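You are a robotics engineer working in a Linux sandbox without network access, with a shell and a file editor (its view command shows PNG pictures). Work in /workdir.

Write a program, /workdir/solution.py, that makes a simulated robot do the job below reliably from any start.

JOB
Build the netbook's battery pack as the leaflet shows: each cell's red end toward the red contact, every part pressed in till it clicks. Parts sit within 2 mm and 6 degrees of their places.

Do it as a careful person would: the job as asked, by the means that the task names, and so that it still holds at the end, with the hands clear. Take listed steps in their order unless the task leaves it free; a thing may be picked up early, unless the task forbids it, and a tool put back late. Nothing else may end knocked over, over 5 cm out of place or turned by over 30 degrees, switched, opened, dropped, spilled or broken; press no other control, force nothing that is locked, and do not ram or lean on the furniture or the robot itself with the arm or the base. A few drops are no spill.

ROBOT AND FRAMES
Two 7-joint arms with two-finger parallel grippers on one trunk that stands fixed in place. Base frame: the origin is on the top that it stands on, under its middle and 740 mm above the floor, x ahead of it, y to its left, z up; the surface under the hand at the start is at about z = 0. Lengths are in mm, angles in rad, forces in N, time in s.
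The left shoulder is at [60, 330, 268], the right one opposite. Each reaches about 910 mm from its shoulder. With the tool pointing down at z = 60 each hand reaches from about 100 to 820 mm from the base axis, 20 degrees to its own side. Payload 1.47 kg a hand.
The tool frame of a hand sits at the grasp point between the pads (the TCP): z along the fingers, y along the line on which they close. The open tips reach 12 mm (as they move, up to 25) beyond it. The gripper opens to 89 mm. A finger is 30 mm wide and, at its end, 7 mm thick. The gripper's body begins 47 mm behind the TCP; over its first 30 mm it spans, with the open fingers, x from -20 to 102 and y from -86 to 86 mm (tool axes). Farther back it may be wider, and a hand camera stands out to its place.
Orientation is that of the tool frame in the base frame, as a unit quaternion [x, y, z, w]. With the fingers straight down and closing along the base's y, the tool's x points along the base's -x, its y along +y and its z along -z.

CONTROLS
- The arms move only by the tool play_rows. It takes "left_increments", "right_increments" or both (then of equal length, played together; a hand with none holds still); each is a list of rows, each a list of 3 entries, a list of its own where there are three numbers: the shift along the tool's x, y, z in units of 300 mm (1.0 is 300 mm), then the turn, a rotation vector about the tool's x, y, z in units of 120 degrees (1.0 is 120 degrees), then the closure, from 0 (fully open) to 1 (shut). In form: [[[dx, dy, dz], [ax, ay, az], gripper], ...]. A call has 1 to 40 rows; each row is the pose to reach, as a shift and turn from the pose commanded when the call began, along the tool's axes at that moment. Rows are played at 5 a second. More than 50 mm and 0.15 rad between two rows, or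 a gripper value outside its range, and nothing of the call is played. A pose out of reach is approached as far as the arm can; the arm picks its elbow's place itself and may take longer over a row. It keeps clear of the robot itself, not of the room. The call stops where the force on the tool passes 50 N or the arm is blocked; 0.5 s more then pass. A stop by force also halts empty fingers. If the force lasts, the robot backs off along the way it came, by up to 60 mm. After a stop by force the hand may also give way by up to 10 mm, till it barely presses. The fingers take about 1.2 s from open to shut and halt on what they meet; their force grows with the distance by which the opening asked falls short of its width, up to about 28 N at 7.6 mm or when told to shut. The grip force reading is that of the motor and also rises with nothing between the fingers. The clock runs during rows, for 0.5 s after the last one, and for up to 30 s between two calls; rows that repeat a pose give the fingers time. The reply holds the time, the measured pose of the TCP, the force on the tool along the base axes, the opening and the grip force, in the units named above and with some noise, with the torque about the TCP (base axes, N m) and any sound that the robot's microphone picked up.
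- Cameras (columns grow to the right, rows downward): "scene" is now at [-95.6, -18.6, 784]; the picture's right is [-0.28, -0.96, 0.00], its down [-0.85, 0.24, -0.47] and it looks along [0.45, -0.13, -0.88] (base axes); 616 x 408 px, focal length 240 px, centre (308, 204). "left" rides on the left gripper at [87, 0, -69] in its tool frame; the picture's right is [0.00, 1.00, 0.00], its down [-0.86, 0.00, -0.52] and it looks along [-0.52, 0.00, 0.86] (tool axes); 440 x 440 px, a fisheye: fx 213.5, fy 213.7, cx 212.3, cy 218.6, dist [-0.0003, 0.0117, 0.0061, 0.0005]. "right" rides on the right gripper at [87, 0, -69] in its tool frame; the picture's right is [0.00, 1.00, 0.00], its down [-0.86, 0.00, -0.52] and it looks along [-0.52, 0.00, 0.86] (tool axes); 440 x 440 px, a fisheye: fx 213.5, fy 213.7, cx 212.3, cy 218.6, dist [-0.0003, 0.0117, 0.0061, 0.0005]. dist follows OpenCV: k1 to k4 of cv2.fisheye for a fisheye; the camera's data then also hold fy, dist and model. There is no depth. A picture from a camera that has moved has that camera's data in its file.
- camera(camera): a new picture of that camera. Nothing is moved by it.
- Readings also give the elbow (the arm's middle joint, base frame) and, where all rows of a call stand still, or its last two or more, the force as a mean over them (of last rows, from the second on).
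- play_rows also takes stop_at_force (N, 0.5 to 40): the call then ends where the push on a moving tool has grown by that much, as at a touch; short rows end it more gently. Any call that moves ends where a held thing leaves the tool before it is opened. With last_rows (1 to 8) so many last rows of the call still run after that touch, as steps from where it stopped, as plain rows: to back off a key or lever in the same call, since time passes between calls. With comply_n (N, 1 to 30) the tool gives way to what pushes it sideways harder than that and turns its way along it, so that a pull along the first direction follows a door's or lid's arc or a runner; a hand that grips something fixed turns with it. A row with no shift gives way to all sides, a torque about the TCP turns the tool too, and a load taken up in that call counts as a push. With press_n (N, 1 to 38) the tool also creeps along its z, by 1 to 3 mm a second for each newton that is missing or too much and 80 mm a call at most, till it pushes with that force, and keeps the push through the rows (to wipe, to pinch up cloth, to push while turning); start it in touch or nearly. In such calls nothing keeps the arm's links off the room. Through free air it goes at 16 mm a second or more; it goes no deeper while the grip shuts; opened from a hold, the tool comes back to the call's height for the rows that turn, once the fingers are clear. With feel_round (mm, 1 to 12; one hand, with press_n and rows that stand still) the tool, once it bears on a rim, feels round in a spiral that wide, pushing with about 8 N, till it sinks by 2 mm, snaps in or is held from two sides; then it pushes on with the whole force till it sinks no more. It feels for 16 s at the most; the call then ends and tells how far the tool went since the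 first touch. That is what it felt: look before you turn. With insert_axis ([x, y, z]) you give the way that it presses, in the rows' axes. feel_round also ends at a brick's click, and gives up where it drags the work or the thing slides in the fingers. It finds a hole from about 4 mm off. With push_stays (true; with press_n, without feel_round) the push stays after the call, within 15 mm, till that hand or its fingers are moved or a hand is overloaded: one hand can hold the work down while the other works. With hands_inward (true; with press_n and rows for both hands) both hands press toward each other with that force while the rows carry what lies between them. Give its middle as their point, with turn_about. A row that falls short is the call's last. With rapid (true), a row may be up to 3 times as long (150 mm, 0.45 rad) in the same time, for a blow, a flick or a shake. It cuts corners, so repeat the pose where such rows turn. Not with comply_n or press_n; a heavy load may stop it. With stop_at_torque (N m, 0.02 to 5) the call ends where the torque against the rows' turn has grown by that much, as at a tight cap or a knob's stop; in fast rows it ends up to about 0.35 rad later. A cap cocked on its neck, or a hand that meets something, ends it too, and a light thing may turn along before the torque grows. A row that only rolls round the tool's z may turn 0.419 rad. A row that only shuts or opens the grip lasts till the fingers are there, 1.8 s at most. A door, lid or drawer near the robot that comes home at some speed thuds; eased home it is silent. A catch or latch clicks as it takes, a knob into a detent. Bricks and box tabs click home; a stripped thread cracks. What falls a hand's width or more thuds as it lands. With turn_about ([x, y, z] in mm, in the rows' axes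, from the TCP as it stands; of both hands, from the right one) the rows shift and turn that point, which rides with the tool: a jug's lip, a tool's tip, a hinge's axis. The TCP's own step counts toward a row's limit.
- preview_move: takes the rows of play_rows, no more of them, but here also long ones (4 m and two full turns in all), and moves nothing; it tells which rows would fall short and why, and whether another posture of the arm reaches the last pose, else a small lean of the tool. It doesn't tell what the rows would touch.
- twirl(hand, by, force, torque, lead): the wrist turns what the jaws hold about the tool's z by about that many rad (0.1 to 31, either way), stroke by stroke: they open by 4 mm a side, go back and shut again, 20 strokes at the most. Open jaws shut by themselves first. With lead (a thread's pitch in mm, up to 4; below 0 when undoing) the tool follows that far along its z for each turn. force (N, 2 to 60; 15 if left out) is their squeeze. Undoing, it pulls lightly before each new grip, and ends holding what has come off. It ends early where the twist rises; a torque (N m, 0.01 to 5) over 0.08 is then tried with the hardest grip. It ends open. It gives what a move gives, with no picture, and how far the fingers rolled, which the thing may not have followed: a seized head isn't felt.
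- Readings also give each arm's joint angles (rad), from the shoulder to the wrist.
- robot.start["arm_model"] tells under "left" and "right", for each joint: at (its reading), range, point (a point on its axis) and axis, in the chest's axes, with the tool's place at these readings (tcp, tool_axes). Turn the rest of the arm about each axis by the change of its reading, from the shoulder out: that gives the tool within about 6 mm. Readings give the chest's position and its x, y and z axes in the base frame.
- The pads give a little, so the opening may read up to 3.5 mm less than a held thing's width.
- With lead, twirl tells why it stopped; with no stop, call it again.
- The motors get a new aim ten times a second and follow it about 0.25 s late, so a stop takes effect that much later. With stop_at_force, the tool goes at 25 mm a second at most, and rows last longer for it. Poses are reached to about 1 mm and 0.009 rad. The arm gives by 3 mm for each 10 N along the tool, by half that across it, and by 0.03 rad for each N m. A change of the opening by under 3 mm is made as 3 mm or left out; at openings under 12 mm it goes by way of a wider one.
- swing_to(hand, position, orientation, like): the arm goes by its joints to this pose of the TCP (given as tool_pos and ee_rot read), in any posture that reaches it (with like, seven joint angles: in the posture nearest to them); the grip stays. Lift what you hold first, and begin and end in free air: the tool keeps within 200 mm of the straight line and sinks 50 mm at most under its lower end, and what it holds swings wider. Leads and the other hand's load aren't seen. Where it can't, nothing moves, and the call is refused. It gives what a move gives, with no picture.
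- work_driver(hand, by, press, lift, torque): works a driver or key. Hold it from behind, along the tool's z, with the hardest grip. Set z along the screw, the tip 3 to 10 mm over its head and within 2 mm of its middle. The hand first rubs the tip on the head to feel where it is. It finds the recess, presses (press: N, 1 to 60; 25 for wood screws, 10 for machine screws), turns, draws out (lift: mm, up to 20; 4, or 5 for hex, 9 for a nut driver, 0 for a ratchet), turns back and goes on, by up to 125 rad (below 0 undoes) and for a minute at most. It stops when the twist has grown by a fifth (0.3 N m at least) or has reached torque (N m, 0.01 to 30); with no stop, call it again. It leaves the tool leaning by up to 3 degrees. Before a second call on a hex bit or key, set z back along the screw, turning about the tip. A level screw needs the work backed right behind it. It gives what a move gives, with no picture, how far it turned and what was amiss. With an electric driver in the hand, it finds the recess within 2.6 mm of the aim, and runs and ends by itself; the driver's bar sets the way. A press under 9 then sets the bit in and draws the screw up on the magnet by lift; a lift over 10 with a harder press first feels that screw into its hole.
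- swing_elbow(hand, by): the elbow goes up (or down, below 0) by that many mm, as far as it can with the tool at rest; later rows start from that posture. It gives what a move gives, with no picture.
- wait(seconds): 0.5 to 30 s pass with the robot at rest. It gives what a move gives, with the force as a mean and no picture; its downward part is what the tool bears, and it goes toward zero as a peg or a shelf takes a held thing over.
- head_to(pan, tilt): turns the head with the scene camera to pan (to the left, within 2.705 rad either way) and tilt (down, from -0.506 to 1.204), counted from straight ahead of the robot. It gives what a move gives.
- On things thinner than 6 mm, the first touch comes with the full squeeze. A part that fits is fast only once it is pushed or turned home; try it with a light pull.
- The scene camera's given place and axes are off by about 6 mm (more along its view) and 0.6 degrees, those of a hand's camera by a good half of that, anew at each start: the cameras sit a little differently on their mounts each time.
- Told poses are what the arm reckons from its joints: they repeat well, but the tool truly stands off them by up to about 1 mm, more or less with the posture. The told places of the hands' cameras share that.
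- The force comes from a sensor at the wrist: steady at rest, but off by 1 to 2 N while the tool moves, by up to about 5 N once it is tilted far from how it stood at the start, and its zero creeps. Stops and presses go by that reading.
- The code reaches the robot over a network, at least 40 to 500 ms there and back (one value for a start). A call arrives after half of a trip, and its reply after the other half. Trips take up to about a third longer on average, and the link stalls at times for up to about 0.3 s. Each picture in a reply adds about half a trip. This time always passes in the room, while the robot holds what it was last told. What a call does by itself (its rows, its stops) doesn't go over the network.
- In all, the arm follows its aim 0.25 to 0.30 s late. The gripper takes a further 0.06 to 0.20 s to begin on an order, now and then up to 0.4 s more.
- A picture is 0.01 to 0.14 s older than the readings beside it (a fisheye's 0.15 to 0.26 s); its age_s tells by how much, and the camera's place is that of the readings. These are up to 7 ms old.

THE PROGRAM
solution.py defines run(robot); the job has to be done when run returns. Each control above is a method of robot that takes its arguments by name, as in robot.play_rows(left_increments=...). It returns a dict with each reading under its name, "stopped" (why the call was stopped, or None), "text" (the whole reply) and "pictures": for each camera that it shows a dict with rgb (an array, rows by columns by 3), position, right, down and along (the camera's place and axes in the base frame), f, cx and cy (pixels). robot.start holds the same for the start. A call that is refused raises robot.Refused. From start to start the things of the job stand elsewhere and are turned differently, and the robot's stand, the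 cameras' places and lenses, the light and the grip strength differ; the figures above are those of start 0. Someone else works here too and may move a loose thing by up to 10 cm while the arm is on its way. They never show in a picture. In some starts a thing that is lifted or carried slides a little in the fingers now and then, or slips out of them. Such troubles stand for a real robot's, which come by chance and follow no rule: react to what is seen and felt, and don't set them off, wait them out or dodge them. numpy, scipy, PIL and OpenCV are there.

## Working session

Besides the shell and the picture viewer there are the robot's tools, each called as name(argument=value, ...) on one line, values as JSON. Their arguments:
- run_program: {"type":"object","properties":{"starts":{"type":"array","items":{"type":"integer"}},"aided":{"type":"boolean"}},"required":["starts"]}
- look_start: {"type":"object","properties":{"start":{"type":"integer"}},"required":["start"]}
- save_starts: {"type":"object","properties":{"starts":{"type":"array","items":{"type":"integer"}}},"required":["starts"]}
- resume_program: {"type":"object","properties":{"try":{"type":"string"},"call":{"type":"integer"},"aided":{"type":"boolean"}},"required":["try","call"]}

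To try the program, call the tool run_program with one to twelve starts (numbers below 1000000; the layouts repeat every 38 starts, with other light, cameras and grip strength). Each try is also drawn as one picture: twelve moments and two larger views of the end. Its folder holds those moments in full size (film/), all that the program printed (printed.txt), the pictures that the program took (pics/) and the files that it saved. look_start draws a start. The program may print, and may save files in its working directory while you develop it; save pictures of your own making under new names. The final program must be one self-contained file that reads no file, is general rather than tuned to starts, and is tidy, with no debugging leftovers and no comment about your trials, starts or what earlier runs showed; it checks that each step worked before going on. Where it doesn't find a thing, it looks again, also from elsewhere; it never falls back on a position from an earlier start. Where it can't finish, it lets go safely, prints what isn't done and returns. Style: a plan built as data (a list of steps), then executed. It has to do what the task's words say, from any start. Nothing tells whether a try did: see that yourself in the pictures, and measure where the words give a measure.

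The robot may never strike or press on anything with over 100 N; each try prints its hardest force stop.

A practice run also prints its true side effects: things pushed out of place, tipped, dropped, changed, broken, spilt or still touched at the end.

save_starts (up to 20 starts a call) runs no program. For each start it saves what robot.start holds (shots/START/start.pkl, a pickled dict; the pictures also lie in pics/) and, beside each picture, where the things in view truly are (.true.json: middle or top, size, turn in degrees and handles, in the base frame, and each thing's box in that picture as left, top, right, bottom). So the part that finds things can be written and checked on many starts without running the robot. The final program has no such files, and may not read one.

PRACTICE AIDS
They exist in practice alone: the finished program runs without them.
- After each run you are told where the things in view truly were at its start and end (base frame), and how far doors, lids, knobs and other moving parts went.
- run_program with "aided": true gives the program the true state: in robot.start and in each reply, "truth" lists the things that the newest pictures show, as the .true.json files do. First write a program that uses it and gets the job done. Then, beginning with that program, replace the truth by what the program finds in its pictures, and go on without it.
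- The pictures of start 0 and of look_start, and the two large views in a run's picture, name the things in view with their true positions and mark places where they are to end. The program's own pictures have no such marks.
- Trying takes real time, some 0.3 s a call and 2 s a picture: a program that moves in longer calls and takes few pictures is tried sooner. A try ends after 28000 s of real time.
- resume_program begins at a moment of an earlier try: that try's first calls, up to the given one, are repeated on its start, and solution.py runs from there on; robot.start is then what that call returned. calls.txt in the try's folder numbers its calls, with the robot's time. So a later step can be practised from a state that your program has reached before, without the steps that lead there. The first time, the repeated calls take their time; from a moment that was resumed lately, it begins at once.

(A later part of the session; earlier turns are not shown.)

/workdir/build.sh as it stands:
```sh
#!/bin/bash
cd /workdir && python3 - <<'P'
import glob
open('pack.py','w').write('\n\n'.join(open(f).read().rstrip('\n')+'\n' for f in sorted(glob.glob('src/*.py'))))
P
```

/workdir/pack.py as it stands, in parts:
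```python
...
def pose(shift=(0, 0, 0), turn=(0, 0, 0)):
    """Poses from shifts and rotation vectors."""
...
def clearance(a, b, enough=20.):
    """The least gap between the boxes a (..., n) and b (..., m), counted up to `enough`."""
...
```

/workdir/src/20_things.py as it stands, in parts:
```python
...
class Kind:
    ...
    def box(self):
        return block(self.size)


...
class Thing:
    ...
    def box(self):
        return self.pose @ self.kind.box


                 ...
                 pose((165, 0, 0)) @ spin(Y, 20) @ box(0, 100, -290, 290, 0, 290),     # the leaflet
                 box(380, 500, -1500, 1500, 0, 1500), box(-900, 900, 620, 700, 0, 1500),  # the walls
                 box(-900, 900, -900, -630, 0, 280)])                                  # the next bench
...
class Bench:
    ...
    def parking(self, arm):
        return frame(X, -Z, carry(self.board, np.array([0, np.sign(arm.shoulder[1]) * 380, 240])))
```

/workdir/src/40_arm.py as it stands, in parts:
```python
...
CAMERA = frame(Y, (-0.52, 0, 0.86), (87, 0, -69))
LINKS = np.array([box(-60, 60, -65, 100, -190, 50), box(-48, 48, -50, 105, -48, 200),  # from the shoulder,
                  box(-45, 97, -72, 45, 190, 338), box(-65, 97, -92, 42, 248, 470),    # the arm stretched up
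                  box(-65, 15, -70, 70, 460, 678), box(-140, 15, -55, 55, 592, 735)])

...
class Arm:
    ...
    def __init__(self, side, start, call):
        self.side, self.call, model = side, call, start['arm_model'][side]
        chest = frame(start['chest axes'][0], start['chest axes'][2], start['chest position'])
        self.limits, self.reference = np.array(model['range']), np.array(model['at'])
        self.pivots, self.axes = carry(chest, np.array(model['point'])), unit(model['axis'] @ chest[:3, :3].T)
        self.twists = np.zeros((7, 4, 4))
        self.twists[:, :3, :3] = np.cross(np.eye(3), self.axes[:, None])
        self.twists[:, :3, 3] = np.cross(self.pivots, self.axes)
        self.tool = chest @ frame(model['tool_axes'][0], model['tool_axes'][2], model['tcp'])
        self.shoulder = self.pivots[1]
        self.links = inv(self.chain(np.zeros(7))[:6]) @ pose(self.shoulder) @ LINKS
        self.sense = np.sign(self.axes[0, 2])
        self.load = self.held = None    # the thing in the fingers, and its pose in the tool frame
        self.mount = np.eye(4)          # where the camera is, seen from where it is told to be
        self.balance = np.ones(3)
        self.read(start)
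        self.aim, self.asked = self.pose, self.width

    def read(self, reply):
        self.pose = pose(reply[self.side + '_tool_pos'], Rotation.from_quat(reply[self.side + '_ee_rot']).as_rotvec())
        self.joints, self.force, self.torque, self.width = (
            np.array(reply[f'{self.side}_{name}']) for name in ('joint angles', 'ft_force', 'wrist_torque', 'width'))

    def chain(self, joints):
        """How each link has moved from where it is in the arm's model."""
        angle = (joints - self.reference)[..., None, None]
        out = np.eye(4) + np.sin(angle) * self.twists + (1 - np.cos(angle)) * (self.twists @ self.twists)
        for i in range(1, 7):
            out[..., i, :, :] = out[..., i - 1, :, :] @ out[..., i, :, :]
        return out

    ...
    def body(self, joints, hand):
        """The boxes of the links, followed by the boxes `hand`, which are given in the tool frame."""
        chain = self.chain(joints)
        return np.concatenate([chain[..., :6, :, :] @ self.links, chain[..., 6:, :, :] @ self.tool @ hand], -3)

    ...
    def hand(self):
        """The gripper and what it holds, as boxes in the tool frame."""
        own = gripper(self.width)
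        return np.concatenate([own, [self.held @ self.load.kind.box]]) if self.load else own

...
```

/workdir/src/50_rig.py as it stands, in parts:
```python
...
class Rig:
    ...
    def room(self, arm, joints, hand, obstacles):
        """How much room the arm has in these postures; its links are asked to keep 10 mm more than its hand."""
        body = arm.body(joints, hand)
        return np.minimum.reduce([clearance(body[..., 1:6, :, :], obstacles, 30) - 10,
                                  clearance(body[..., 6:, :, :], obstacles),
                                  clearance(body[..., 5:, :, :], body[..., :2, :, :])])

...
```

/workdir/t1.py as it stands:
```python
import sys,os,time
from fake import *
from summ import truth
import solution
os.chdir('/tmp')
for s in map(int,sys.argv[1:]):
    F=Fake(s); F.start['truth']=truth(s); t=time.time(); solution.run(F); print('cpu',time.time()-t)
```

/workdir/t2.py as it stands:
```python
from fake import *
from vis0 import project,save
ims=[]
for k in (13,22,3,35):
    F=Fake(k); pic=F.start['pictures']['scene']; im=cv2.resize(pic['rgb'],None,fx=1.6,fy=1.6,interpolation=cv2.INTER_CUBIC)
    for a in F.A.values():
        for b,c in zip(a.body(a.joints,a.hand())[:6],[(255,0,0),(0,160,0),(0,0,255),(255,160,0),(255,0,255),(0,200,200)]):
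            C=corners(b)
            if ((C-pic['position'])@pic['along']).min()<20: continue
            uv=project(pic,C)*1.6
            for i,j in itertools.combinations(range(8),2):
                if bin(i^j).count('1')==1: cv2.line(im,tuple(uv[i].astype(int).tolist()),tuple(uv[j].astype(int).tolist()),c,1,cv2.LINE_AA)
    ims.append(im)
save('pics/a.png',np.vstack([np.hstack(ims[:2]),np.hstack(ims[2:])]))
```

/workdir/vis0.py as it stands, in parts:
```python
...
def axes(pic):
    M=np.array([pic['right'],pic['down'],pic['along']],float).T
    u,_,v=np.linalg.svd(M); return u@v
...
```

View /workdir/pics/a.png

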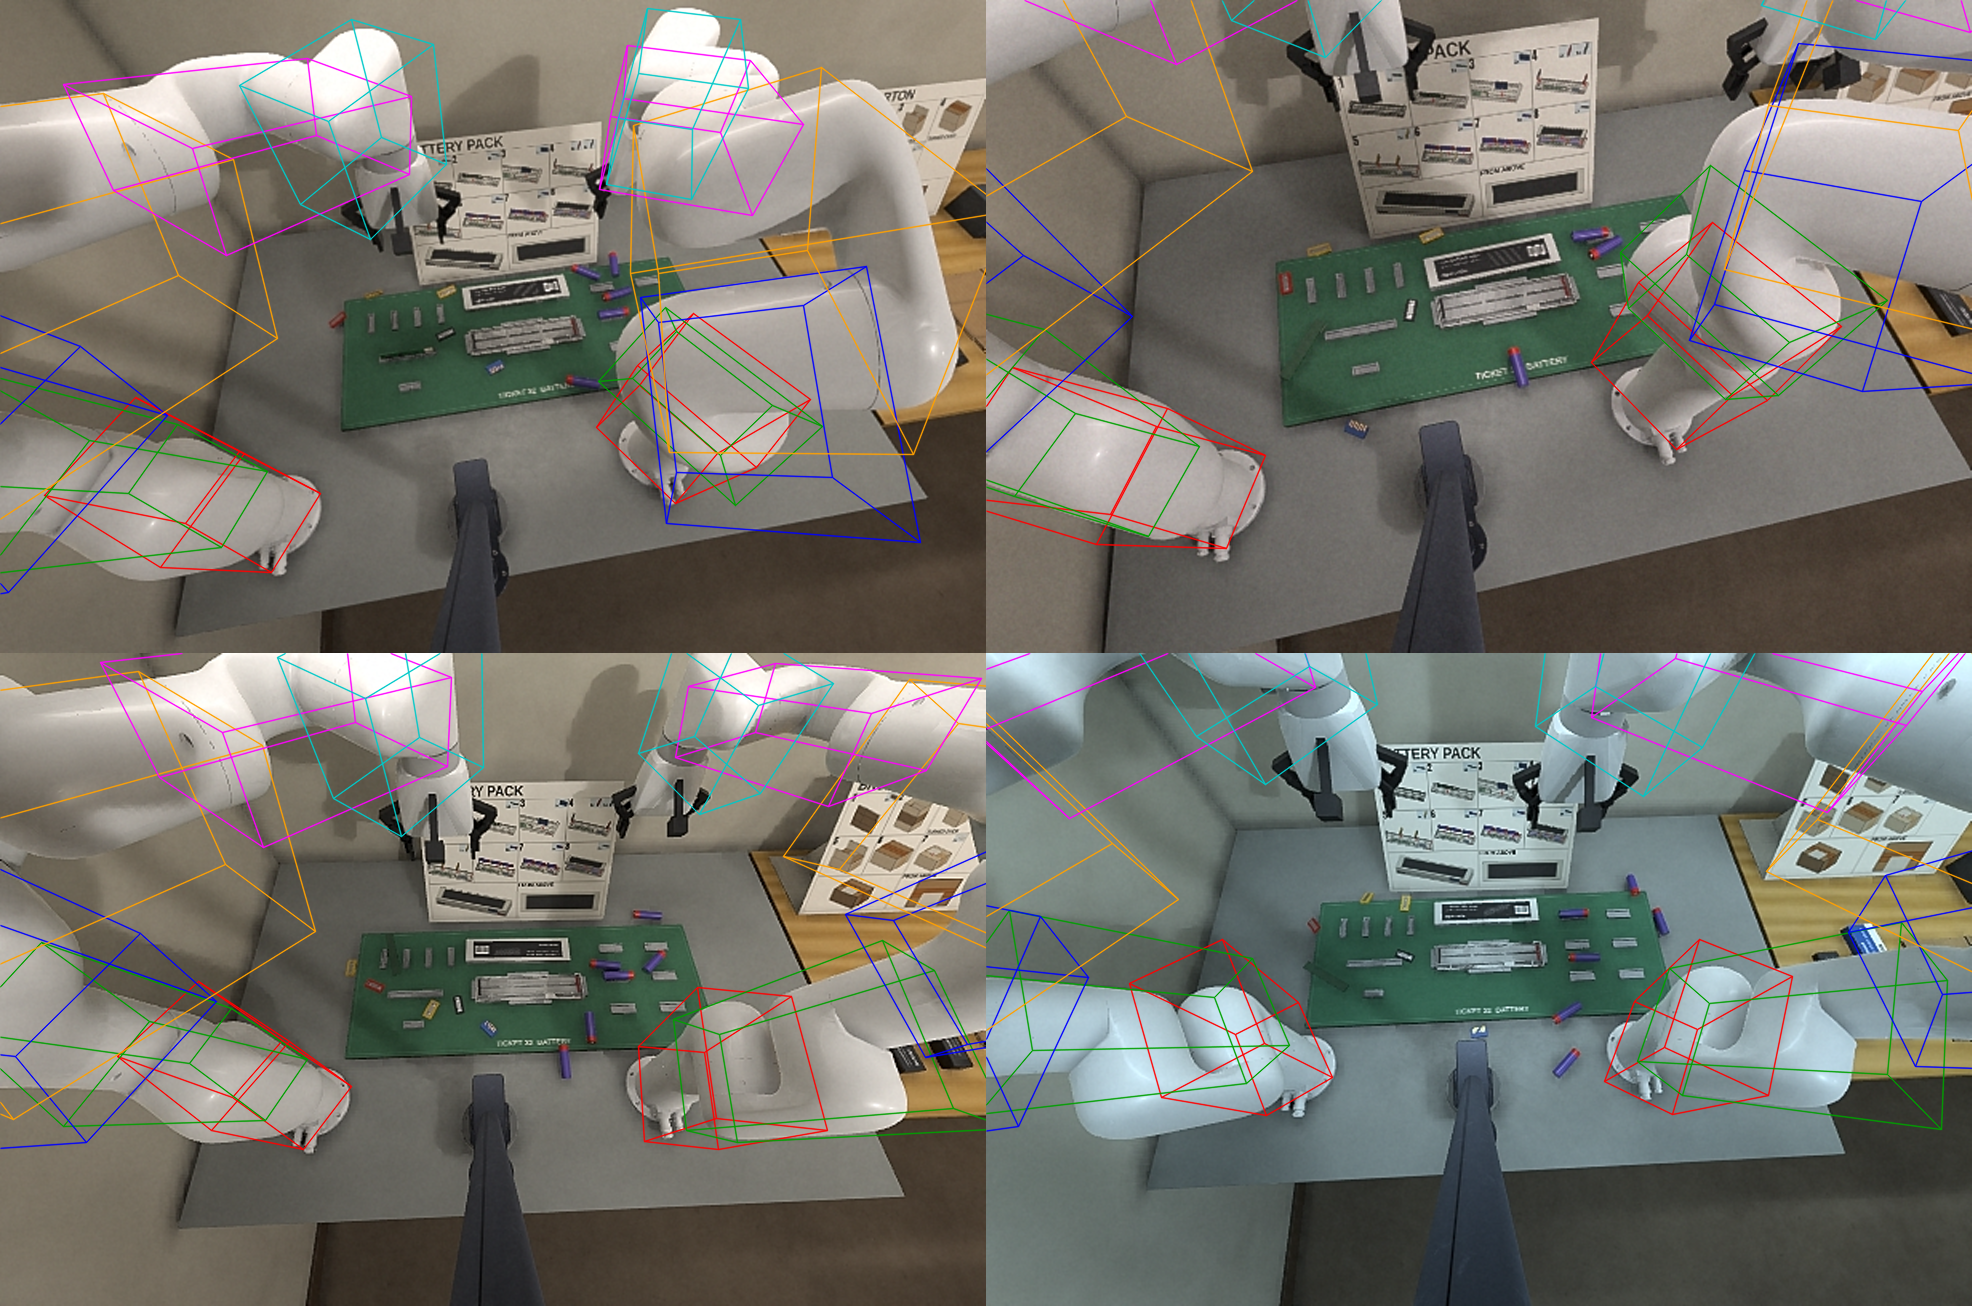

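```bash
cd /workdir && python3 - <<'E'
s=open('src/40_arm.py').read()
s=s.replace("box(-65, 15, -70, 70, 460, 678), box(-140, 15, -55, 55, 592, 735)","box(-65, 15, -88, 42, 460, 678), box(-140, 15, -50, 50, 585, 735)")
s=s.replace("box(-65, 97, -92, 42, 248, 470)","box(-65, 97, -102, 42, 248, 470)")
s=s.replace("""        self.links = inv(self.chain(np.zeros(7))[:6]) @ pose(self.shoulder) @ LINKS
        self.sense = np.sign(self.axes[0, 2])
""","""        self.sense = np.sign(self.axes[0, 2])     # the left arm is the mirror image of the right one
        self.links = inv(self.chain(np.zeros(7))[:6]) @ pose(self.shoulder) @ np.diag([1, self.sense, 1, 1]) @ LINKS
""")
open('src/40_arm.py','w').write(s)
s=open('src/20_things.py').read()
s=s.replace("box(-900, 900, 620, 700, 0, 1500)","box(-900, 900, 628, 700, 0, 1500)")
open('src/20_things.py','w').write(s)
s=open('src/50_rig.py').read()
s=s.replace("""        return np.minimum.reduce([clearance(body[..., 1:6, :, :], obstacles, 30) - 10,
                                  clearance(body[..., 6:, :, :], obstacles),
                                  clearance(body[..., 5:, :, :], body[..., :2, :, :])])""","""        return np.minimum(clearance(body[..., 1:, :, :], obstacles), clearance(body[..., 5:, :, :], body[..., :2, :, :]))""")
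s=s.replace("; its links are asked to keep 10 mm more than its hand.",".")
open('src/50_rig.py','w').write(s)
E
./build.sh; sed -i 's/(13,22,3,35)/(13,12,31,35)/' t2.py; python3 t2.py; python3 t1.py 13
```

```text
  #1 swing right [ 340. -525.  240.] 4.5s dq=0.00 [-0.61 -0.45  0.    2.44  0.    1.15  0.96]
  #2 swing left [340. 235. 240.] 4.0s dq=0.00 [-0.57 -0.85  0.7   2.53  0.52  1.36 -0.96]
  #3 swing right [ 290. -475.  230.] 4.1s dq=0.00 [-0.56 -0.71  0.    2.64  0.    1.21 -0.56]
survey330 right [ 87.   0. -69.] [-51.74  -0.    85.57]
  #6 swing right [ 290. -255.  230.] 2.8s dq=0.00 [ 0.31 -0.84  0.    2.71  0.    1.28  0.31]
survey110 right [ 87.   0. -69.] [-51.74  -0.    85.57]
  #9 swing right [ 330. -145.  130.] 2.0s dq=0.00 [ 0.6  -0.34  0.    2.69  0.    0.79  0.6 ]
  #10 swing right [ 330. -145.  130.] 5.2s dq=0.00 [ 0.6  -0.34  0.    2.69  0.    0.79 -1.49]
cal-120 right [ 87.  -0. -69.] [-51.74   0.    85.57]
  #13 swing right [ 330. -145.  130.] 3.8s dq=0.00 [ 0.6  -0.34  0.    2.69  0.    0.79 -0.1 ]
cal-40 right [ 87.  -0. -69.] [-51.74   0.    85.57]
  #16 swing right [ 330. -145.  130.] 3.8s dq=0.00 [ 0.6  -0.34  0.    2.69  0.    0.79  1.3 ]
cal40 right [ 87.   0. -69.] [-51.74   0.    85.57]
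  #19 swing right [ 330. -145.  130.] 3.8s dq=0.00 [ 0.6  -0.34  0.    2.69  0.    0.79  2.69]
cal120 right [ 87.   0. -69.] [-51.74   0.    85.57]
  #22 swing right [ 340. -525.  240.] 4.5s dq=0.00 [-0.61 -0.45  0.    2.44  0.    1.15  0.96]
  #23 swing left [290. 185. 230.] 2.9s dq=0.00 [-0.35 -0.97  0.7   2.6   0.57  1.41 -0.01]
survey330 left [ 87.   0. -69.] [-51.74  -0.    85.57]
  #26 swing left [290. -35. 510.] 3.9s dq=0.00 [ 1.01  0.05  0.    1.15 -0.    1.95  1.01]
  #27 swing left [290. -35. 230.] 3.1s dq=0.00 [ 1.01 -0.12  0.    2.17 -0.    1.09  1.01]
survey110 left [ 87.   0. -69.] [-51.74  -0.    85.57]
  #30 swing left [ 330. -145.  130.] 2.0s dq=0.00 [ 1.05  0.36  0.    1.87 -0.    0.92  1.05]
skip -120
  #31 swing left [ 330. -145.  130.] 2.4s dq=0.00 [ 1.05  0.36  0.    1.87 -0.    0.92  1.75]
cal-40 left [ 87.  -0. -69.] [-51.74   0.    85.57]
  #34 swing left [ 330. -145.  130.] 3.8s dq=0.00 [ 1.05  0.36  0.    1.87 -0.    0.92  0.36]
cal40 left [ 87.   0. -69.] [-51.74   0.    85.57]
  #37 swing left [ 330. -145.  130.] 3.8s dq=0.00 [ 1.05  0.36  0.    1.87 -0.    0.92 -1.04]
cal120 left [ 87.   0. -69.] [-51.74   0.    85.57]
  #40 swing left [340. 235. 240.] 4.2s dq=0.00 [-0.57 -0.85  0.7   2.53  0.52  1.36 -0.18]
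  #41 swing left [424. 249.  60.] 2.7s dq=0.00 [ 0.22  0.01  0.    2.6  -0.    0.54  0.22]
red contact|[441.0, 249.0, 10.0]|0 left [ 87.   0. -69.] [-51.74  -0.    85.57]
    dir [0.52 0.   0.86]
  #44 swing left [450. 234.  60.] 5.2s dq=0.00 [ 0.24  0.09  0.    2.49 -0.    0.56  2.34]
red contact|[441.0, 249.0, 10.0]|1 left [ 87.   0. -69.] [-51.74   0.    85.57]
    dir [-0.26  0.45  0.86]
  #47 swing left [423. 149.  65.] 2.7s dq=0.00 [ 0.46  0.08  0.    2.48 -0.    0.58  1.51]
link contact|[497.0, 171.0, 11.0]|0 left [ 87.   0. -69.] [-51.74   0.    85.57]
    dir [-0.23  0.4   0.89]
  #50 swing left [406. 140.  72.] 2.1s dq=0.00 [ 0.69  0.24  0.    2.23 -0.43  1.04  0.98]
link contact|[497.0, 171.0, 11.0]|1 left [ 87.   0. -69.] [-51.74   0.    85.57]
    dir [-0.03 -0.47  0.88]
  #53 swing left [272.  71.  82.] 1.7s dq=0.00 [ 1.04  0.12  0.    2.34 -0.27  1.12  1.21]
protection board|[325.0, 100.0, 25.0]|0 left [ 87.   0. -69.] [-51.74   0.    85.57]
    dir [ 0.25 -0.45  0.85]
  #56 swing left [316.  85.  75.] 2.2s dq=0.00 [ 0.76 -0.09  0.    2.65 -0.    0.58  1.81]
protection board|[325.0, 100.0, 25.0]|1 left [ 87.   0. -69.] [-51.74   0.    85.57]
    dir [0.26 0.45 0.86]
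  #59 swing left [354.   4.  65.] 1.6s dq=0.00 [ 0.84  0.18  0.    2.35 -0.    0.61  1.88]
black contact|[363.0, 19.0, 15.0]|0 left [ 87.   0. -69.] [-51.74   0.    85.57]
    dir [0.26 0.45 0.86]
  #62 swing left [307. -34.  69.] 2.8s dq=0.00 [ 0.98  0.17  0.    2.35 -0.    0.63  0.98]
black contact|[363.0, 19.0, 15.0]|1 left [ 87.   0. -69.] [-51.74  -0.    85.57]
    dir [ 0.23 -0.4   0.89]
  #65 swing left [416. -47.  69.] 1.6s dq=0.00 [ 0.82  0.38  0.    2.03 -0.    0.73  0.82]
link contact|[472.0, 6.0, 15.0]|0 left [ 87.   0. -69.] [-51.74  -0.    85.57]
    dir [ 0.23 -0.4   0.89]
  #68 swing left [397.  24.  69.] 1.9s dq=0.00 [ 0.74  0.21  0.    2.29 -0.    0.64  1.26]
link contact|[472.0, 6.0, 15.0]|1 left [ 87.   0. -69.] [-51.74   0.    85.57]
    dir [0.   0.46 0.89]
  #71 swing left [254. -81.  65.] 1.8s dq=0.00 [ 1.13  0.22  0.    2.3  -0.    0.63  1.65]
blade connector|[269.0, -72.0, 15.0]|0 left [ 87.   0. -69.] [-51.74   0.    85.57]
    dir [0.45 0.26 0.86]
  #74 swing left [194. -90.  69.] 2.8s dq=0.00 [ 1.26  0.17  0.    2.34 -0.    0.63  0.74]
blade connector|[269.0, -72.0, 15.0]|1 left [ 87.   0. -69.] [-51.74  -0.    85.57]
    dir [ 0.   -0.46  0.89]
  #77 swing left [340. 235. 240.] 4.7s dq=0.00 [-0.57 -0.85  0.7   2.53  0.52  1.36 -0.18]
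  #78 swing left [ 423. -145.   69.] 4.0s dq=0.00 [ 0.92  0.61  0.    1.67 -0.    0.87  0.92]
battery lid|[440.0, -145.0, 19.0]|0 left [ 87.   0. -69.] [-51.74  -0.    85.57]
    dir [0.52 0.   0.86]
  #81 swing left [ 392. -120.   83.] 2.1s dq=0.00 [ 1.1   0.58  0.    1.69 -0.53  1.09  0.35]
battery lid|[440.0, -145.0, 19.0]|1 left [ 87.  -0. -69.] [-51.74  -0.    85.57]
    dir [-0.19 -0.53  0.82]
  #84 swing left [340. 235. 240.] 4.3s dq=0.00 [-0.57 -0.85  0.7   2.53  0.52  1.36 -0.18]
  #85 swing right [ 224. -164.   61.] 3.8s dq=0.00 [ 0.79 -0.06  0.    2.64  0.    1.05  2.36]
lithium cell|[207.0, -235.0, 21.0]|0 right [ 87.   0. -69.] [-51.74  -0.    85.57]
    dir [0.34 0.09 0.94]
  #88 swing right [ 224. -213.   65.] 9.7s dq=0.00 [ 0.9  -0.28  0.    2.86 -0.36  0.99 -1.98]
lithium cell|[207.0, -235.0, 21.0]|1 right [ 87.   0. -69.] [-51.74  -0.    85.57]
    dir [-0.52  0.4   0.76]
  #91 swing right [ 224. -213.  135.] 1.6s dq=0.00 [ 0.93 -0.5   0.    2.78 -0.3   1.27 -2.06]
  #92 swing right [ 267. -329.   72.] 2.4s dq=0.00 [ 0.24 -0.25  0.    2.8  -0.29  1.04 -2.17]
lithium cell|[202.0, -322.0, 21.0]|0 right [ 87.   0. -69.] [-51.74   0.    85.57]
    dir [0.11 0.45 0.89]
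  #95 swing right [ 227. -439.   74.] 2.8s dq=0.00 [-0.65 -0.21  0.    2.75  0.07  1.09 -2.27]
lithium cell|[202.0, -322.0, 21.0]|1 right [ 87.   0. -69.] [-51.74   0.    85.57]
    dir [ 0.33 -0.36  0.87]
  #98 swing right [ 428. -441.   75.] 2.0s dq=0.00 [-0.29 -0.    0.    2.55  0.    0.6  -1.87]
lithium cell|[481.0, -385.0, 21.0]|0 right [ 87.   0. -69.] [-51.74  -0.    85.57]
    dir [-0.4   0.23  0.89]
  #101 swing right [ 428. -414.   78.] 3.0s dq=0.00 [-0.44  0.11  0.    2.39  0.56  0.94 -0.84]
lithium cell|[481.0, -385.0, 21.0]|1 right [ 87.  -0. -69.] [-51.74   0.    85.57]
    dir [ 0.25 -0.45  0.85]
time 149.3109835738054
cpu 4.120409965515137
```

View /workdir/pics/a.png

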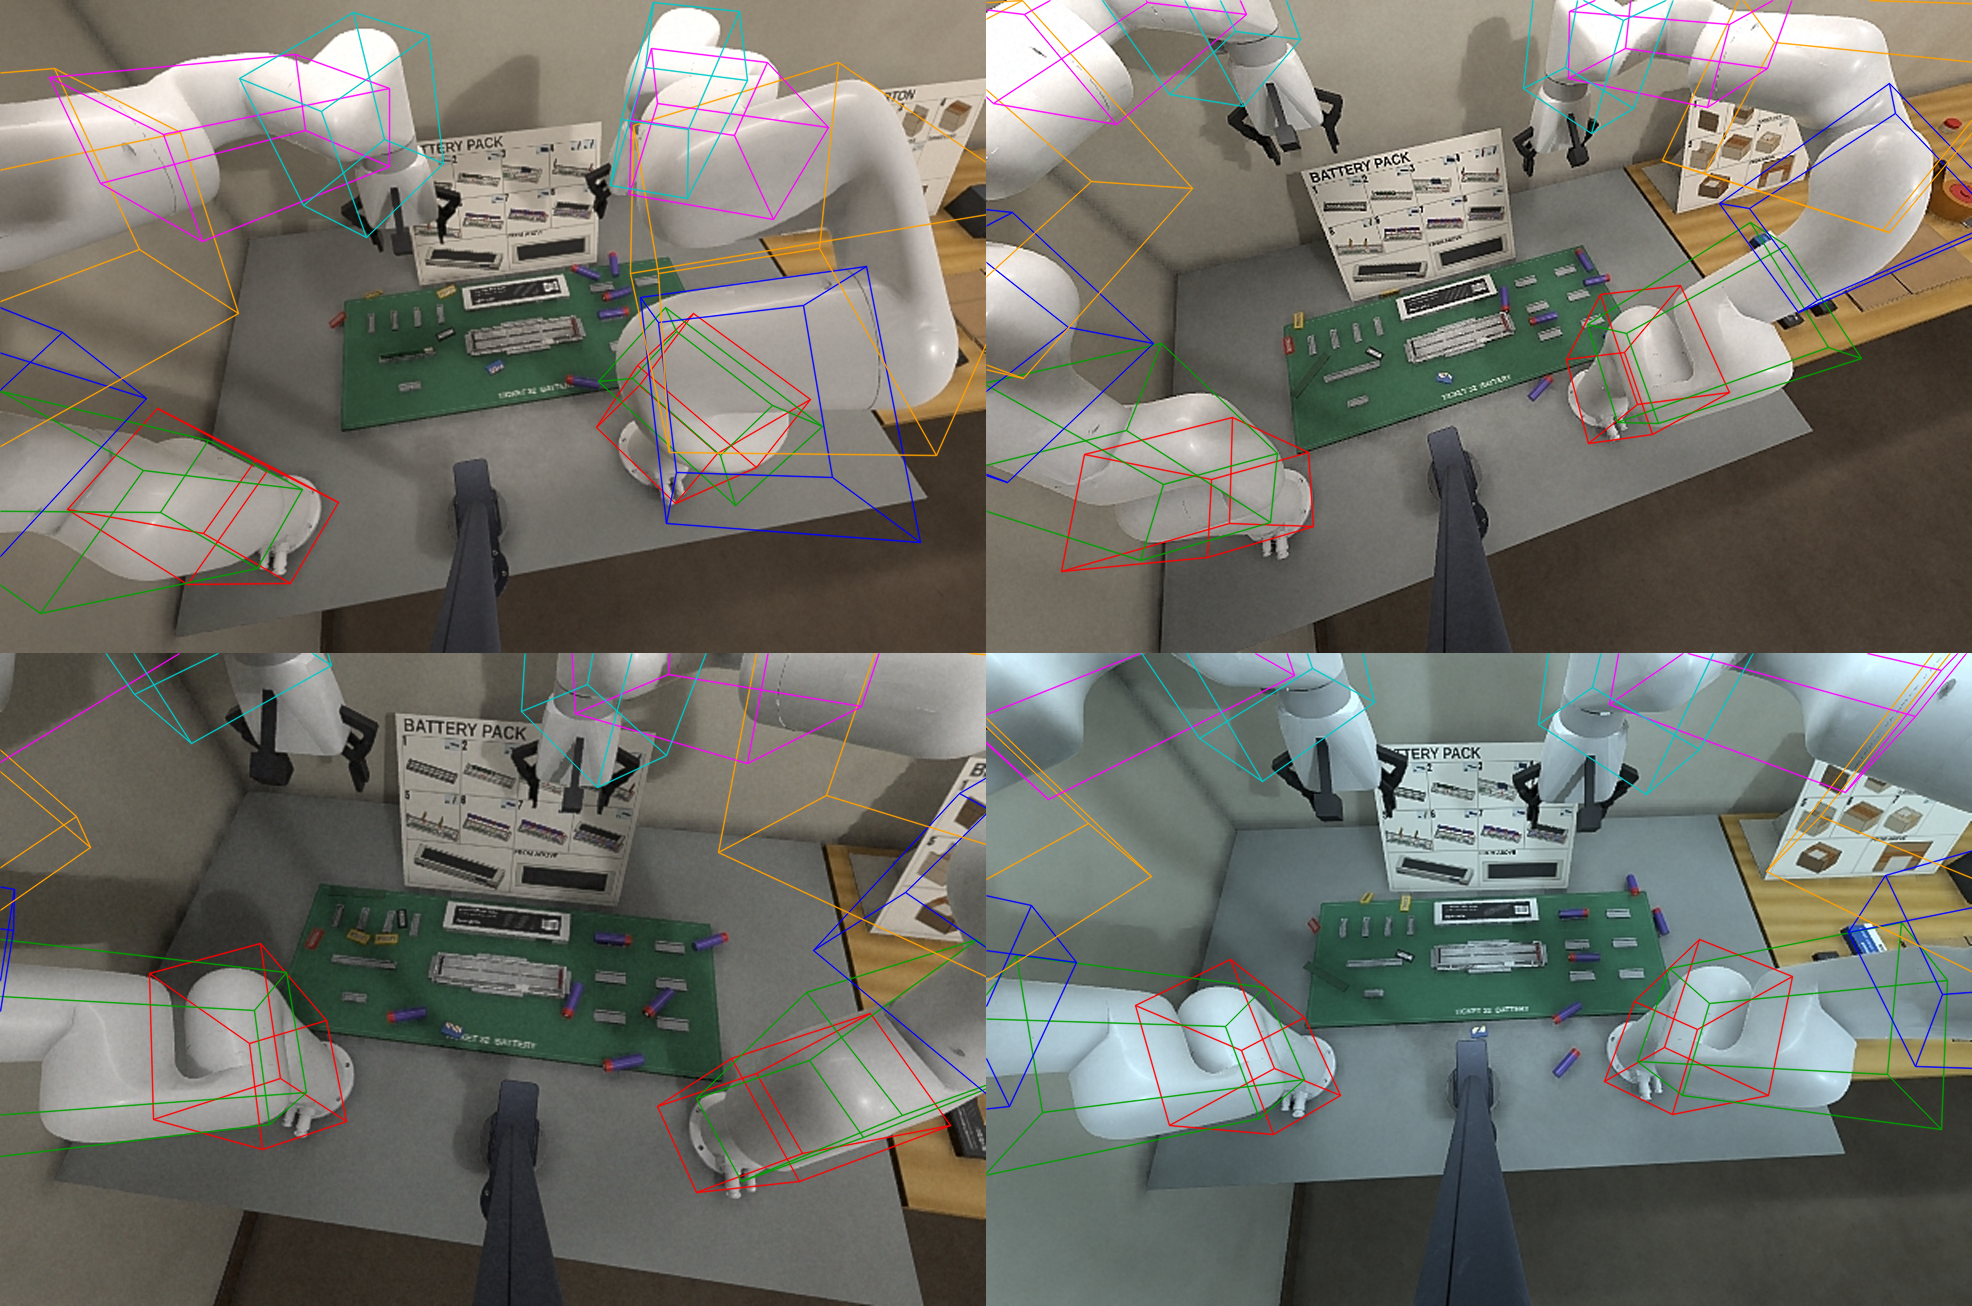

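```bash
cd /workdir && sed -i 's/box(-48, 48, -50, 105, -48, 200)/box(-48, 48, -50, 115, -48, 200)/' src/40_arm.py && sed -i 's/np.array(\[0, np.sign(arm.shoulder\[1\]) \* 380, 240\])/np.array([50, np.sign(arm.shoulder[1]) * 370, 230])/' src/20_things.py && ./build.sh && python3 t1.py 0 9 12 31 37 | grep -E "SETB|NO WAY|time|Err"
```

```text
NO WAY
NO WAY
time 43.306048603443955
time 135.96563455014018
NO WAY
time 133.04300926703135
time 145.81096627648947
time 141.77395603253066
Traceback (most recent call last):
  File "/workdir/solution.py", line 32, in run
    rig.travel(arm,j,tg); keep(arm,rig.shoot(arm),f'cal{a}')
    ~~~~~~~~~~^^^^^^^^^^
  File "/workdir/pack.py", line 394, in travel
    raise Setback(f'the {arm.side} arm finds no way')
pack.Setback: the left arm finds no way
```

run_program(starts=[13], aided=true)

```text
start 13: the program ran to its end; ended at 170 s after 106 calls; force stops 0; side effects: none; picture: runs/014_start13/film.png
truly, at the start (base frame, mm): black contact middle [363.0, 19.0, 15.0], turned 18.0 degrees; link contact middle [472.0, 6.0, 15.0], turned -159.0 degrees; link contact middle [497.0, 171.0, 11.0], turned 0.0 degrees; red contact middle [441.0, 249.0, 10.0], turned 90.0 degrees; lithium cell middle [469.0, -314.0, 21.0], turned 52.0 degrees; lithium cell middle [399.0, -365.0, 21.0], turned 100.0 degrees; lithium cell middle [349.0, -340.0, 26.0], turned -90.0 degrees; lithium cell middle [481.0, -385.0, 21.0], turned -11.0 degrees; lithium cell middle [202.0, -322.0, 21.0], turned 161.0 degrees; lithium cell middle [207.0, -235.0, 21.0], turned 71.0 degrees; protection board middle [325.0, 100.0, 25.0], turned -90.0 degrees; blade connector middle [269.0, -72.0, 15.0], turned -70.0 degrees; battery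 lid middle [440.0, -145.0, 19.0], turned -90.0 degrees; battery leaflet middle [605.0, -145.0, 133.0], turned -90.0 degrees; battery shell middle [330.0, -145.0, 23.0], turned -90.0 degrees; green work board middle [340.0, -145.0, 10.0], turned -90.0 degrees
truly, at the end (base frame, mm): black contact middle [363.0, 19.0, 15.0], turned 18.0 degrees; link contact middle [472.0, 6.0, 15.0], turned -159.0 degrees; link contact middle [497.0, 171.0, 11.0], turned 0.0 degrees; red contact middle [441.0, 249.0, 10.0], turned 90.0 degrees; lithium cell middle [469.0, -314.0, 21.0], turned 52.0 degrees; lithium cell middle [399.0, -365.0, 21.0], turned 100.0 degrees; lithium cell middle [349.0, -340.0, 26.0], turned -90.0 degrees; lithium cell middle [481.0, -385.0, 21.0], turned -11.0 degrees; lithium cell middle [202.0, -322.0, 21.0], turned 161.0 degrees; lithium cell middle [207.0, -235.0, 21.0], turned 71.0 degrees; protection board middle [325.0, 100.0, 25.0], turned -90.0 degrees; blade connector middle [269.0, -72.0, 15.0], turned -70.0 degrees; battery lid middle [440.0, -145.0, 19.0], turned -90.0 degrees; green work board middle [340.0, -145.0, 10.0], turned -90.0 degrees; battery shell middle [330.0, -145.0, 23.0], turned -90.0 degrees; battery leaflet middle [605.0, -145.0, 133.0], turned -90.0 degrees
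ir [0.22 0.39 0.89]
  #73 swing left [252. -72.  65.] 2.5s dq=0.01 [ 1.13  0.19  0.    2.33 -0.    0.62  1.13]
blade connector|[269.0, -72.0, 15.0]|0 left [ 86.44  -0.25 -70.63] [-51.71   0.21  85.59]
    dir [0.51 0.   0.86]
  #76 swing left [209. -80.  54.] 3.0s dq=0.01 [ 1.22  0.19  0.    2.37 -0.    0.58  0.17]
blade connector|[269.0, -72.0, 15.0]|1 left [ 86.15   0.35 -70.29] [-51.55   0.02  85.69]
    dir [-0.13 -0.61  0.78]
  #79 swing left [390. 225. 230.] 2.9s dq=0.01 [ 0.31 -0.42  0.    2.44 -0.    1.12  0.31]
  #80 swing left [390. 226. 301.] 1.5s dq=0.01 [ 0.3  -0.45  0.    2.27  0.    1.33  0.3 ]
  #81 swing left [ 423. -145.   69.] 2.5s dq=0.01 [ 0.92  0.61  0.    1.67 -0.    0.87  0.92]
battery lid|[440.0, -145.0, 19.0]|0 left [ 86.4   -0.07 -70.6 ] [-51.69   0.22  85.61]
    dir [ 0.51 -0.    0.86]
  #84 swing left [ 392. -120.   83.] 2.6s dq=0.03 [ 1.1   0.58  0.    1.69 -0.53  1.09  0.35]
battery lid|[440.0, -145.0, 19.0]|1 left [ 86.06  -0.37 -70.28] [-51.57   0.14  85.68]
    dir [-0.2  -0.52  0.83]
  #87 swing left [390. 225. 230.] 3.0s dq=0.01 [ 0.31 -0.42  0.    2.44 -0.    1.12  0.31]
  #88 swing right [ 224. -164.   61.] 2.8s dq=0.03 [ 0.79 -0.06  0.    2.64  0.    1.05  2.36]
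lithium cell|[207.0, -235.0, 21.0]|0 right [ 86.78  -0.54 -69.04] [-51.41  -0.16  85.77]
    dir [0.34 0.09 0.94]
  #91 swing right [ 224. -213.   65.] 6.9s dq=0.01 [ 0.9  -0.28  0.    2.86 -0.36  0.99 -1.98]
lithium cell|[207.0, -235.0, 21.0]|1 right [ 86.17  -0.2  -68.64] [-51.94  -0.24  85.45]
    dir [-0.51  0.4   0.76]
  #94 swing right [ 223. -213.  135.] 2.4s dq=0.01 [ 0.94 -0.5  -0.01  2.78 -0.3   1.27 -2.06]
  #95 swing right [ 267. -329.   72.] 1.9s dq=0.01 [ 0.24 -0.25  0.    2.8  -0.29  1.04 -2.17]
lithium cell|[202.0, -322.0, 21.0]|0 right [ 86.19   0.25 -69.04] [-51.84  -0.21  85.51]
    dir [0.12 0.45 0.89]
  #98 swing right [ 271. -425.   62.] 2.8s dq=0.03 [-0.53 -0.09  0.    2.67  0.14  1.04 -2.72]
lithium cell|[202.0, -322.0, 21.0]|1 right [ 86.09   0.32 -69.15] [-51.95   0.11  85.45]
    dir [ 0.35 -0.36  0.86]
  #101 swing right [ 428. -441.   75.] 2.8s dq=0.09 [-0.29 -0.    0.    2.55  0.    0.6  -1.87]
lithium cell|[481.0, -385.0, 21.0]|0 right [ 86.5    0.49 -68.82] [-51.85   0.02  85.51]
    dir [-0.39  0.23  0.89]
  #104 swing right [ 428. -414.   78.] 3.0s dq=0.00 [-0.44  0.11  0.    2.39  0.56  0.94 -0.84]
lithium cell|[481.0, -385.0, 21.0]|1 right [ 87.14   0.81 -69.01] [-51.66   0.29  85.62]
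    dir [ 0.25 -0.46  0.85]
time 168.8
```

```bash
cd /workdir; head -60 $(ls -d runs/* | tail -1)/printed.txt
```

```text
  #1 swing right [ 390. -515.  230.] 2.9s dq=0.00 [-0.51 -0.3   0.    2.35  0.    1.1   1.06]
  #2 swing left [390. 225. 230.] 2.5s dq=0.02 [ 0.31 -0.42  0.    2.44 -0.    1.12 -1.26]
  #3 swing right [ 290. -475.  230.] 3.1s dq=0.01 [-0.56 -0.71  0.    2.64  0.    1.21 -0.56]
survey330 right [ 87.18   0.09 -68.55] [-51.65   0.26  85.63]
  #6 swing right [ 290. -255.  230.] 2.8s dq=0.01 [ 0.31 -0.84  0.    2.71  0.    1.28  0.31]
survey110 right [ 87.38  -0.01 -68.95] [-51.64   0.32  85.64]
  #9 swing right [ 330. -145.  130.] 2.4s dq=0.02 [ 0.6  -0.34  0.    2.69  0.    0.79  0.6 ]
  #10 swing right [ 330. -145.  130.] 3.6s dq=0.02 [ 0.58 -0.34  0.02  2.69  0.01  0.79 -1.5 ]
cal-120 right [ 86.3    0.37 -69.  ] [-51.88  -0.03  85.49]
  #13 swing right [ 330. -145.  130.] 3.3s dq=0.04 [ 0.58 -0.34  0.02  2.69  0.01  0.79 -0.11]
cal-40 right [ 86.99   0.39 -68.7 ] [-51.77   0.21  85.55]
  #16 swing right [ 330. -145.  130.] 3.4s dq=0.03 [ 0.58 -0.34  0.02  2.69  0.01  0.79  1.29]
cal40 right [ 87.27  -0.2  -69.  ] [-51.5   -0.02  85.72]
  #19 swing right [ 330. -145.  130.] 3.3s dq=0.04 [ 0.58 -0.34  0.02  2.69  0.01  0.79  2.69]
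cal120 right [ 86.58  -0.49 -68.81] [-51.67  -0.24  85.62]
  #22 swing right [ 390. -515.  230.] 3.6s dq=0.01 [-0.51 -0.3   0.    2.35  0.    1.1   1.06]
  #23 swing left [290. 185. 230.] 2.6s dq=0.02 [-0.35 -0.97  0.7   2.6   0.57  1.41 -0.01]
survey330 left [ 86.    -0.37 -70.8 ] [-51.57   0.18  85.68]
  #26 swing left [290. -35. 510.] 3.5s dq=0.09 [ 1.01  0.05  0.    1.15 -0.    1.95  1.01]
  #27 swing left [290. -35. 230.] 2.3s dq=0.12 [ 1.01 -0.12  0.    2.17 -0.    1.09  1.01]
survey110 left [ 86.2   -0.47 -70.5 ] [-51.61   0.17  85.65]
  #30 swing left [ 330. -145.  130.] 2.3s dq=0.03 [ 1.05  0.36  0.    1.87 -0.    0.92  1.05]
skip -120
  #31 swing left [ 330. -145.  130.] 2.0s dq=0.00 [ 1.03  0.36  0.03  1.87 -0.01  0.92  1.76]
cal-40 left [ 86.69  -0.42 -70.54] [-51.79   0.26  85.54]
  #34 swing left [ 330. -145.  130.] 3.3s dq=0.05 [ 1.03  0.36  0.03  1.87 -0.01  0.92  0.37]
cal40 left [ 86.21  -0.03 -70.54] [-51.61   0.14  85.65]
  #37 swing left [ 330. -145.  130.] 3.2s dq=0.04 [ 1.03  0.36  0.03  1.87 -0.01  0.92 -1.03]
cal120 left [ 86.77   0.44 -70.41] [-51.61  -0.21  85.65]
  #40 swing left [390. 225. 230.] 3.5s dq=0.01 [ 0.31 -0.42  0.    2.44 -0.    1.12  0.31]
  #41 swing left [424. 249.  60.] 2.0s dq=0.04 [ 0.22  0.01  0.    2.6  -0.    0.54  0.22]
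red contact|[441.0, 249.0, 10.0]|0 left [ 86.4   -0.36 -70.6 ] [-51.68   0.14  85.61]
    dir [0.51 0.   0.86]
  #44 swing left [450. 264.  60.] 4.3s dq=0.01 [ 0.17  0.07  0.    2.52 -0.    0.55 -1.93]
red contact|[441.0, 249.0, 10.0]|1 left [ 86.7    0.32 -70.7 ] [-51.55  -0.07  85.69]
    dir [-0.26 -0.44  0.86]
  #47 swing left [479. 246.  65.] 2.0s dq=0.02 [ 0.2   0.14  0.    2.4  -0.    0.6  -1.9 ]
link contact|[497.0, 171.0, 11.0]|0 left [ 86.7    0.32 -70.6 ] [-51.56  -0.09  85.69]
    dir [-0.46  0.    0.89]
  #50 swing left [473. 219. 145.] 3.3s dq=0.01 [ 0.08  0.2   0.    2.05  0.38  1.25 -0.64]
  #51 swing left [472. 219.  75.] 1.4s dq=0.02 [ 0.09  0.32  0.    2.1   0.42  1.09 -0.7 ]
link contact|[497.0, 171.0, 11.0]|1 left [ 85.87   0.55 -70.27] [-51.52   0.12  85.7 ]
    dir [0.52 0.19 0.83]
  #54 swing left [432. 219. 225.] 2.3s dq=0.01 [ 0.06 -0.03  0.02  2.09  0.37  1.42 -0.57]
  #55 swing left [332. 130.  67.] 1.8s dq=0.18 [ 0.4   0.02  0.    2.56  0.61  0.86 -1.12]
protection board|[325.0, 100.0, 25.0]|0 left [ 86.24   0.92 -70.3 ] [-51.53  -0.03  85.7 ]
    dir [ 0.55 -0.15  0.82]
  #58 swing left [334. 115.  75.] 2.7s dq=0.01 [ 0.67 -0.11  0.    2.67 -0.    0.58 -1.43]
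protection board|[325.0, 100.0, 25.0]|1 left [ 86.94   0.62 -70.29] [-51.7   -0.19  85.6 ]
    dir [-0.26 -0.45  0.86]
  #61 swing left [372.  34.  65.] 2.4s dq=0.05 [ 0.76  0.15  0.    2.39 -0.    0.6  -1.33]
black contact|[363.0, 19.0, 15.0]|0 left [ 86.61   0.51 -70.79] [-51.64  -0.23  85.63]
    dir [-0.26 -0.44  0.86]
  #64 swing left [381.  94.  69.] 3.0s dq=0.06 [ 0.63  0.05  0.    2.5  -0.    0.59 -0.41]
black contact|[363.0, 19.0, 15.0]|1 left [ 86.41   0.01 -70.75] [-51.61   0.02  85.65]
    dir [0.45 0.01 0.89]
  #67 swing left [398.  28.  69.] 2.3s dq=0.01 [ 0.73  0.2   0.    2.3  -0.    0.64 -0.32]
link contact|[472.0, 6.0, 15.0]|0 left [ 86.31   0.19 -70.45] [-51.57   0.02  85.68]
    dir [-0.23 -0.39  0.89]
  #70 swing left [416.  59.  69.] 2.9s dq=0.00 [ 0.65  0.19  0.    2.32 -0.    0.63  0.65]
```

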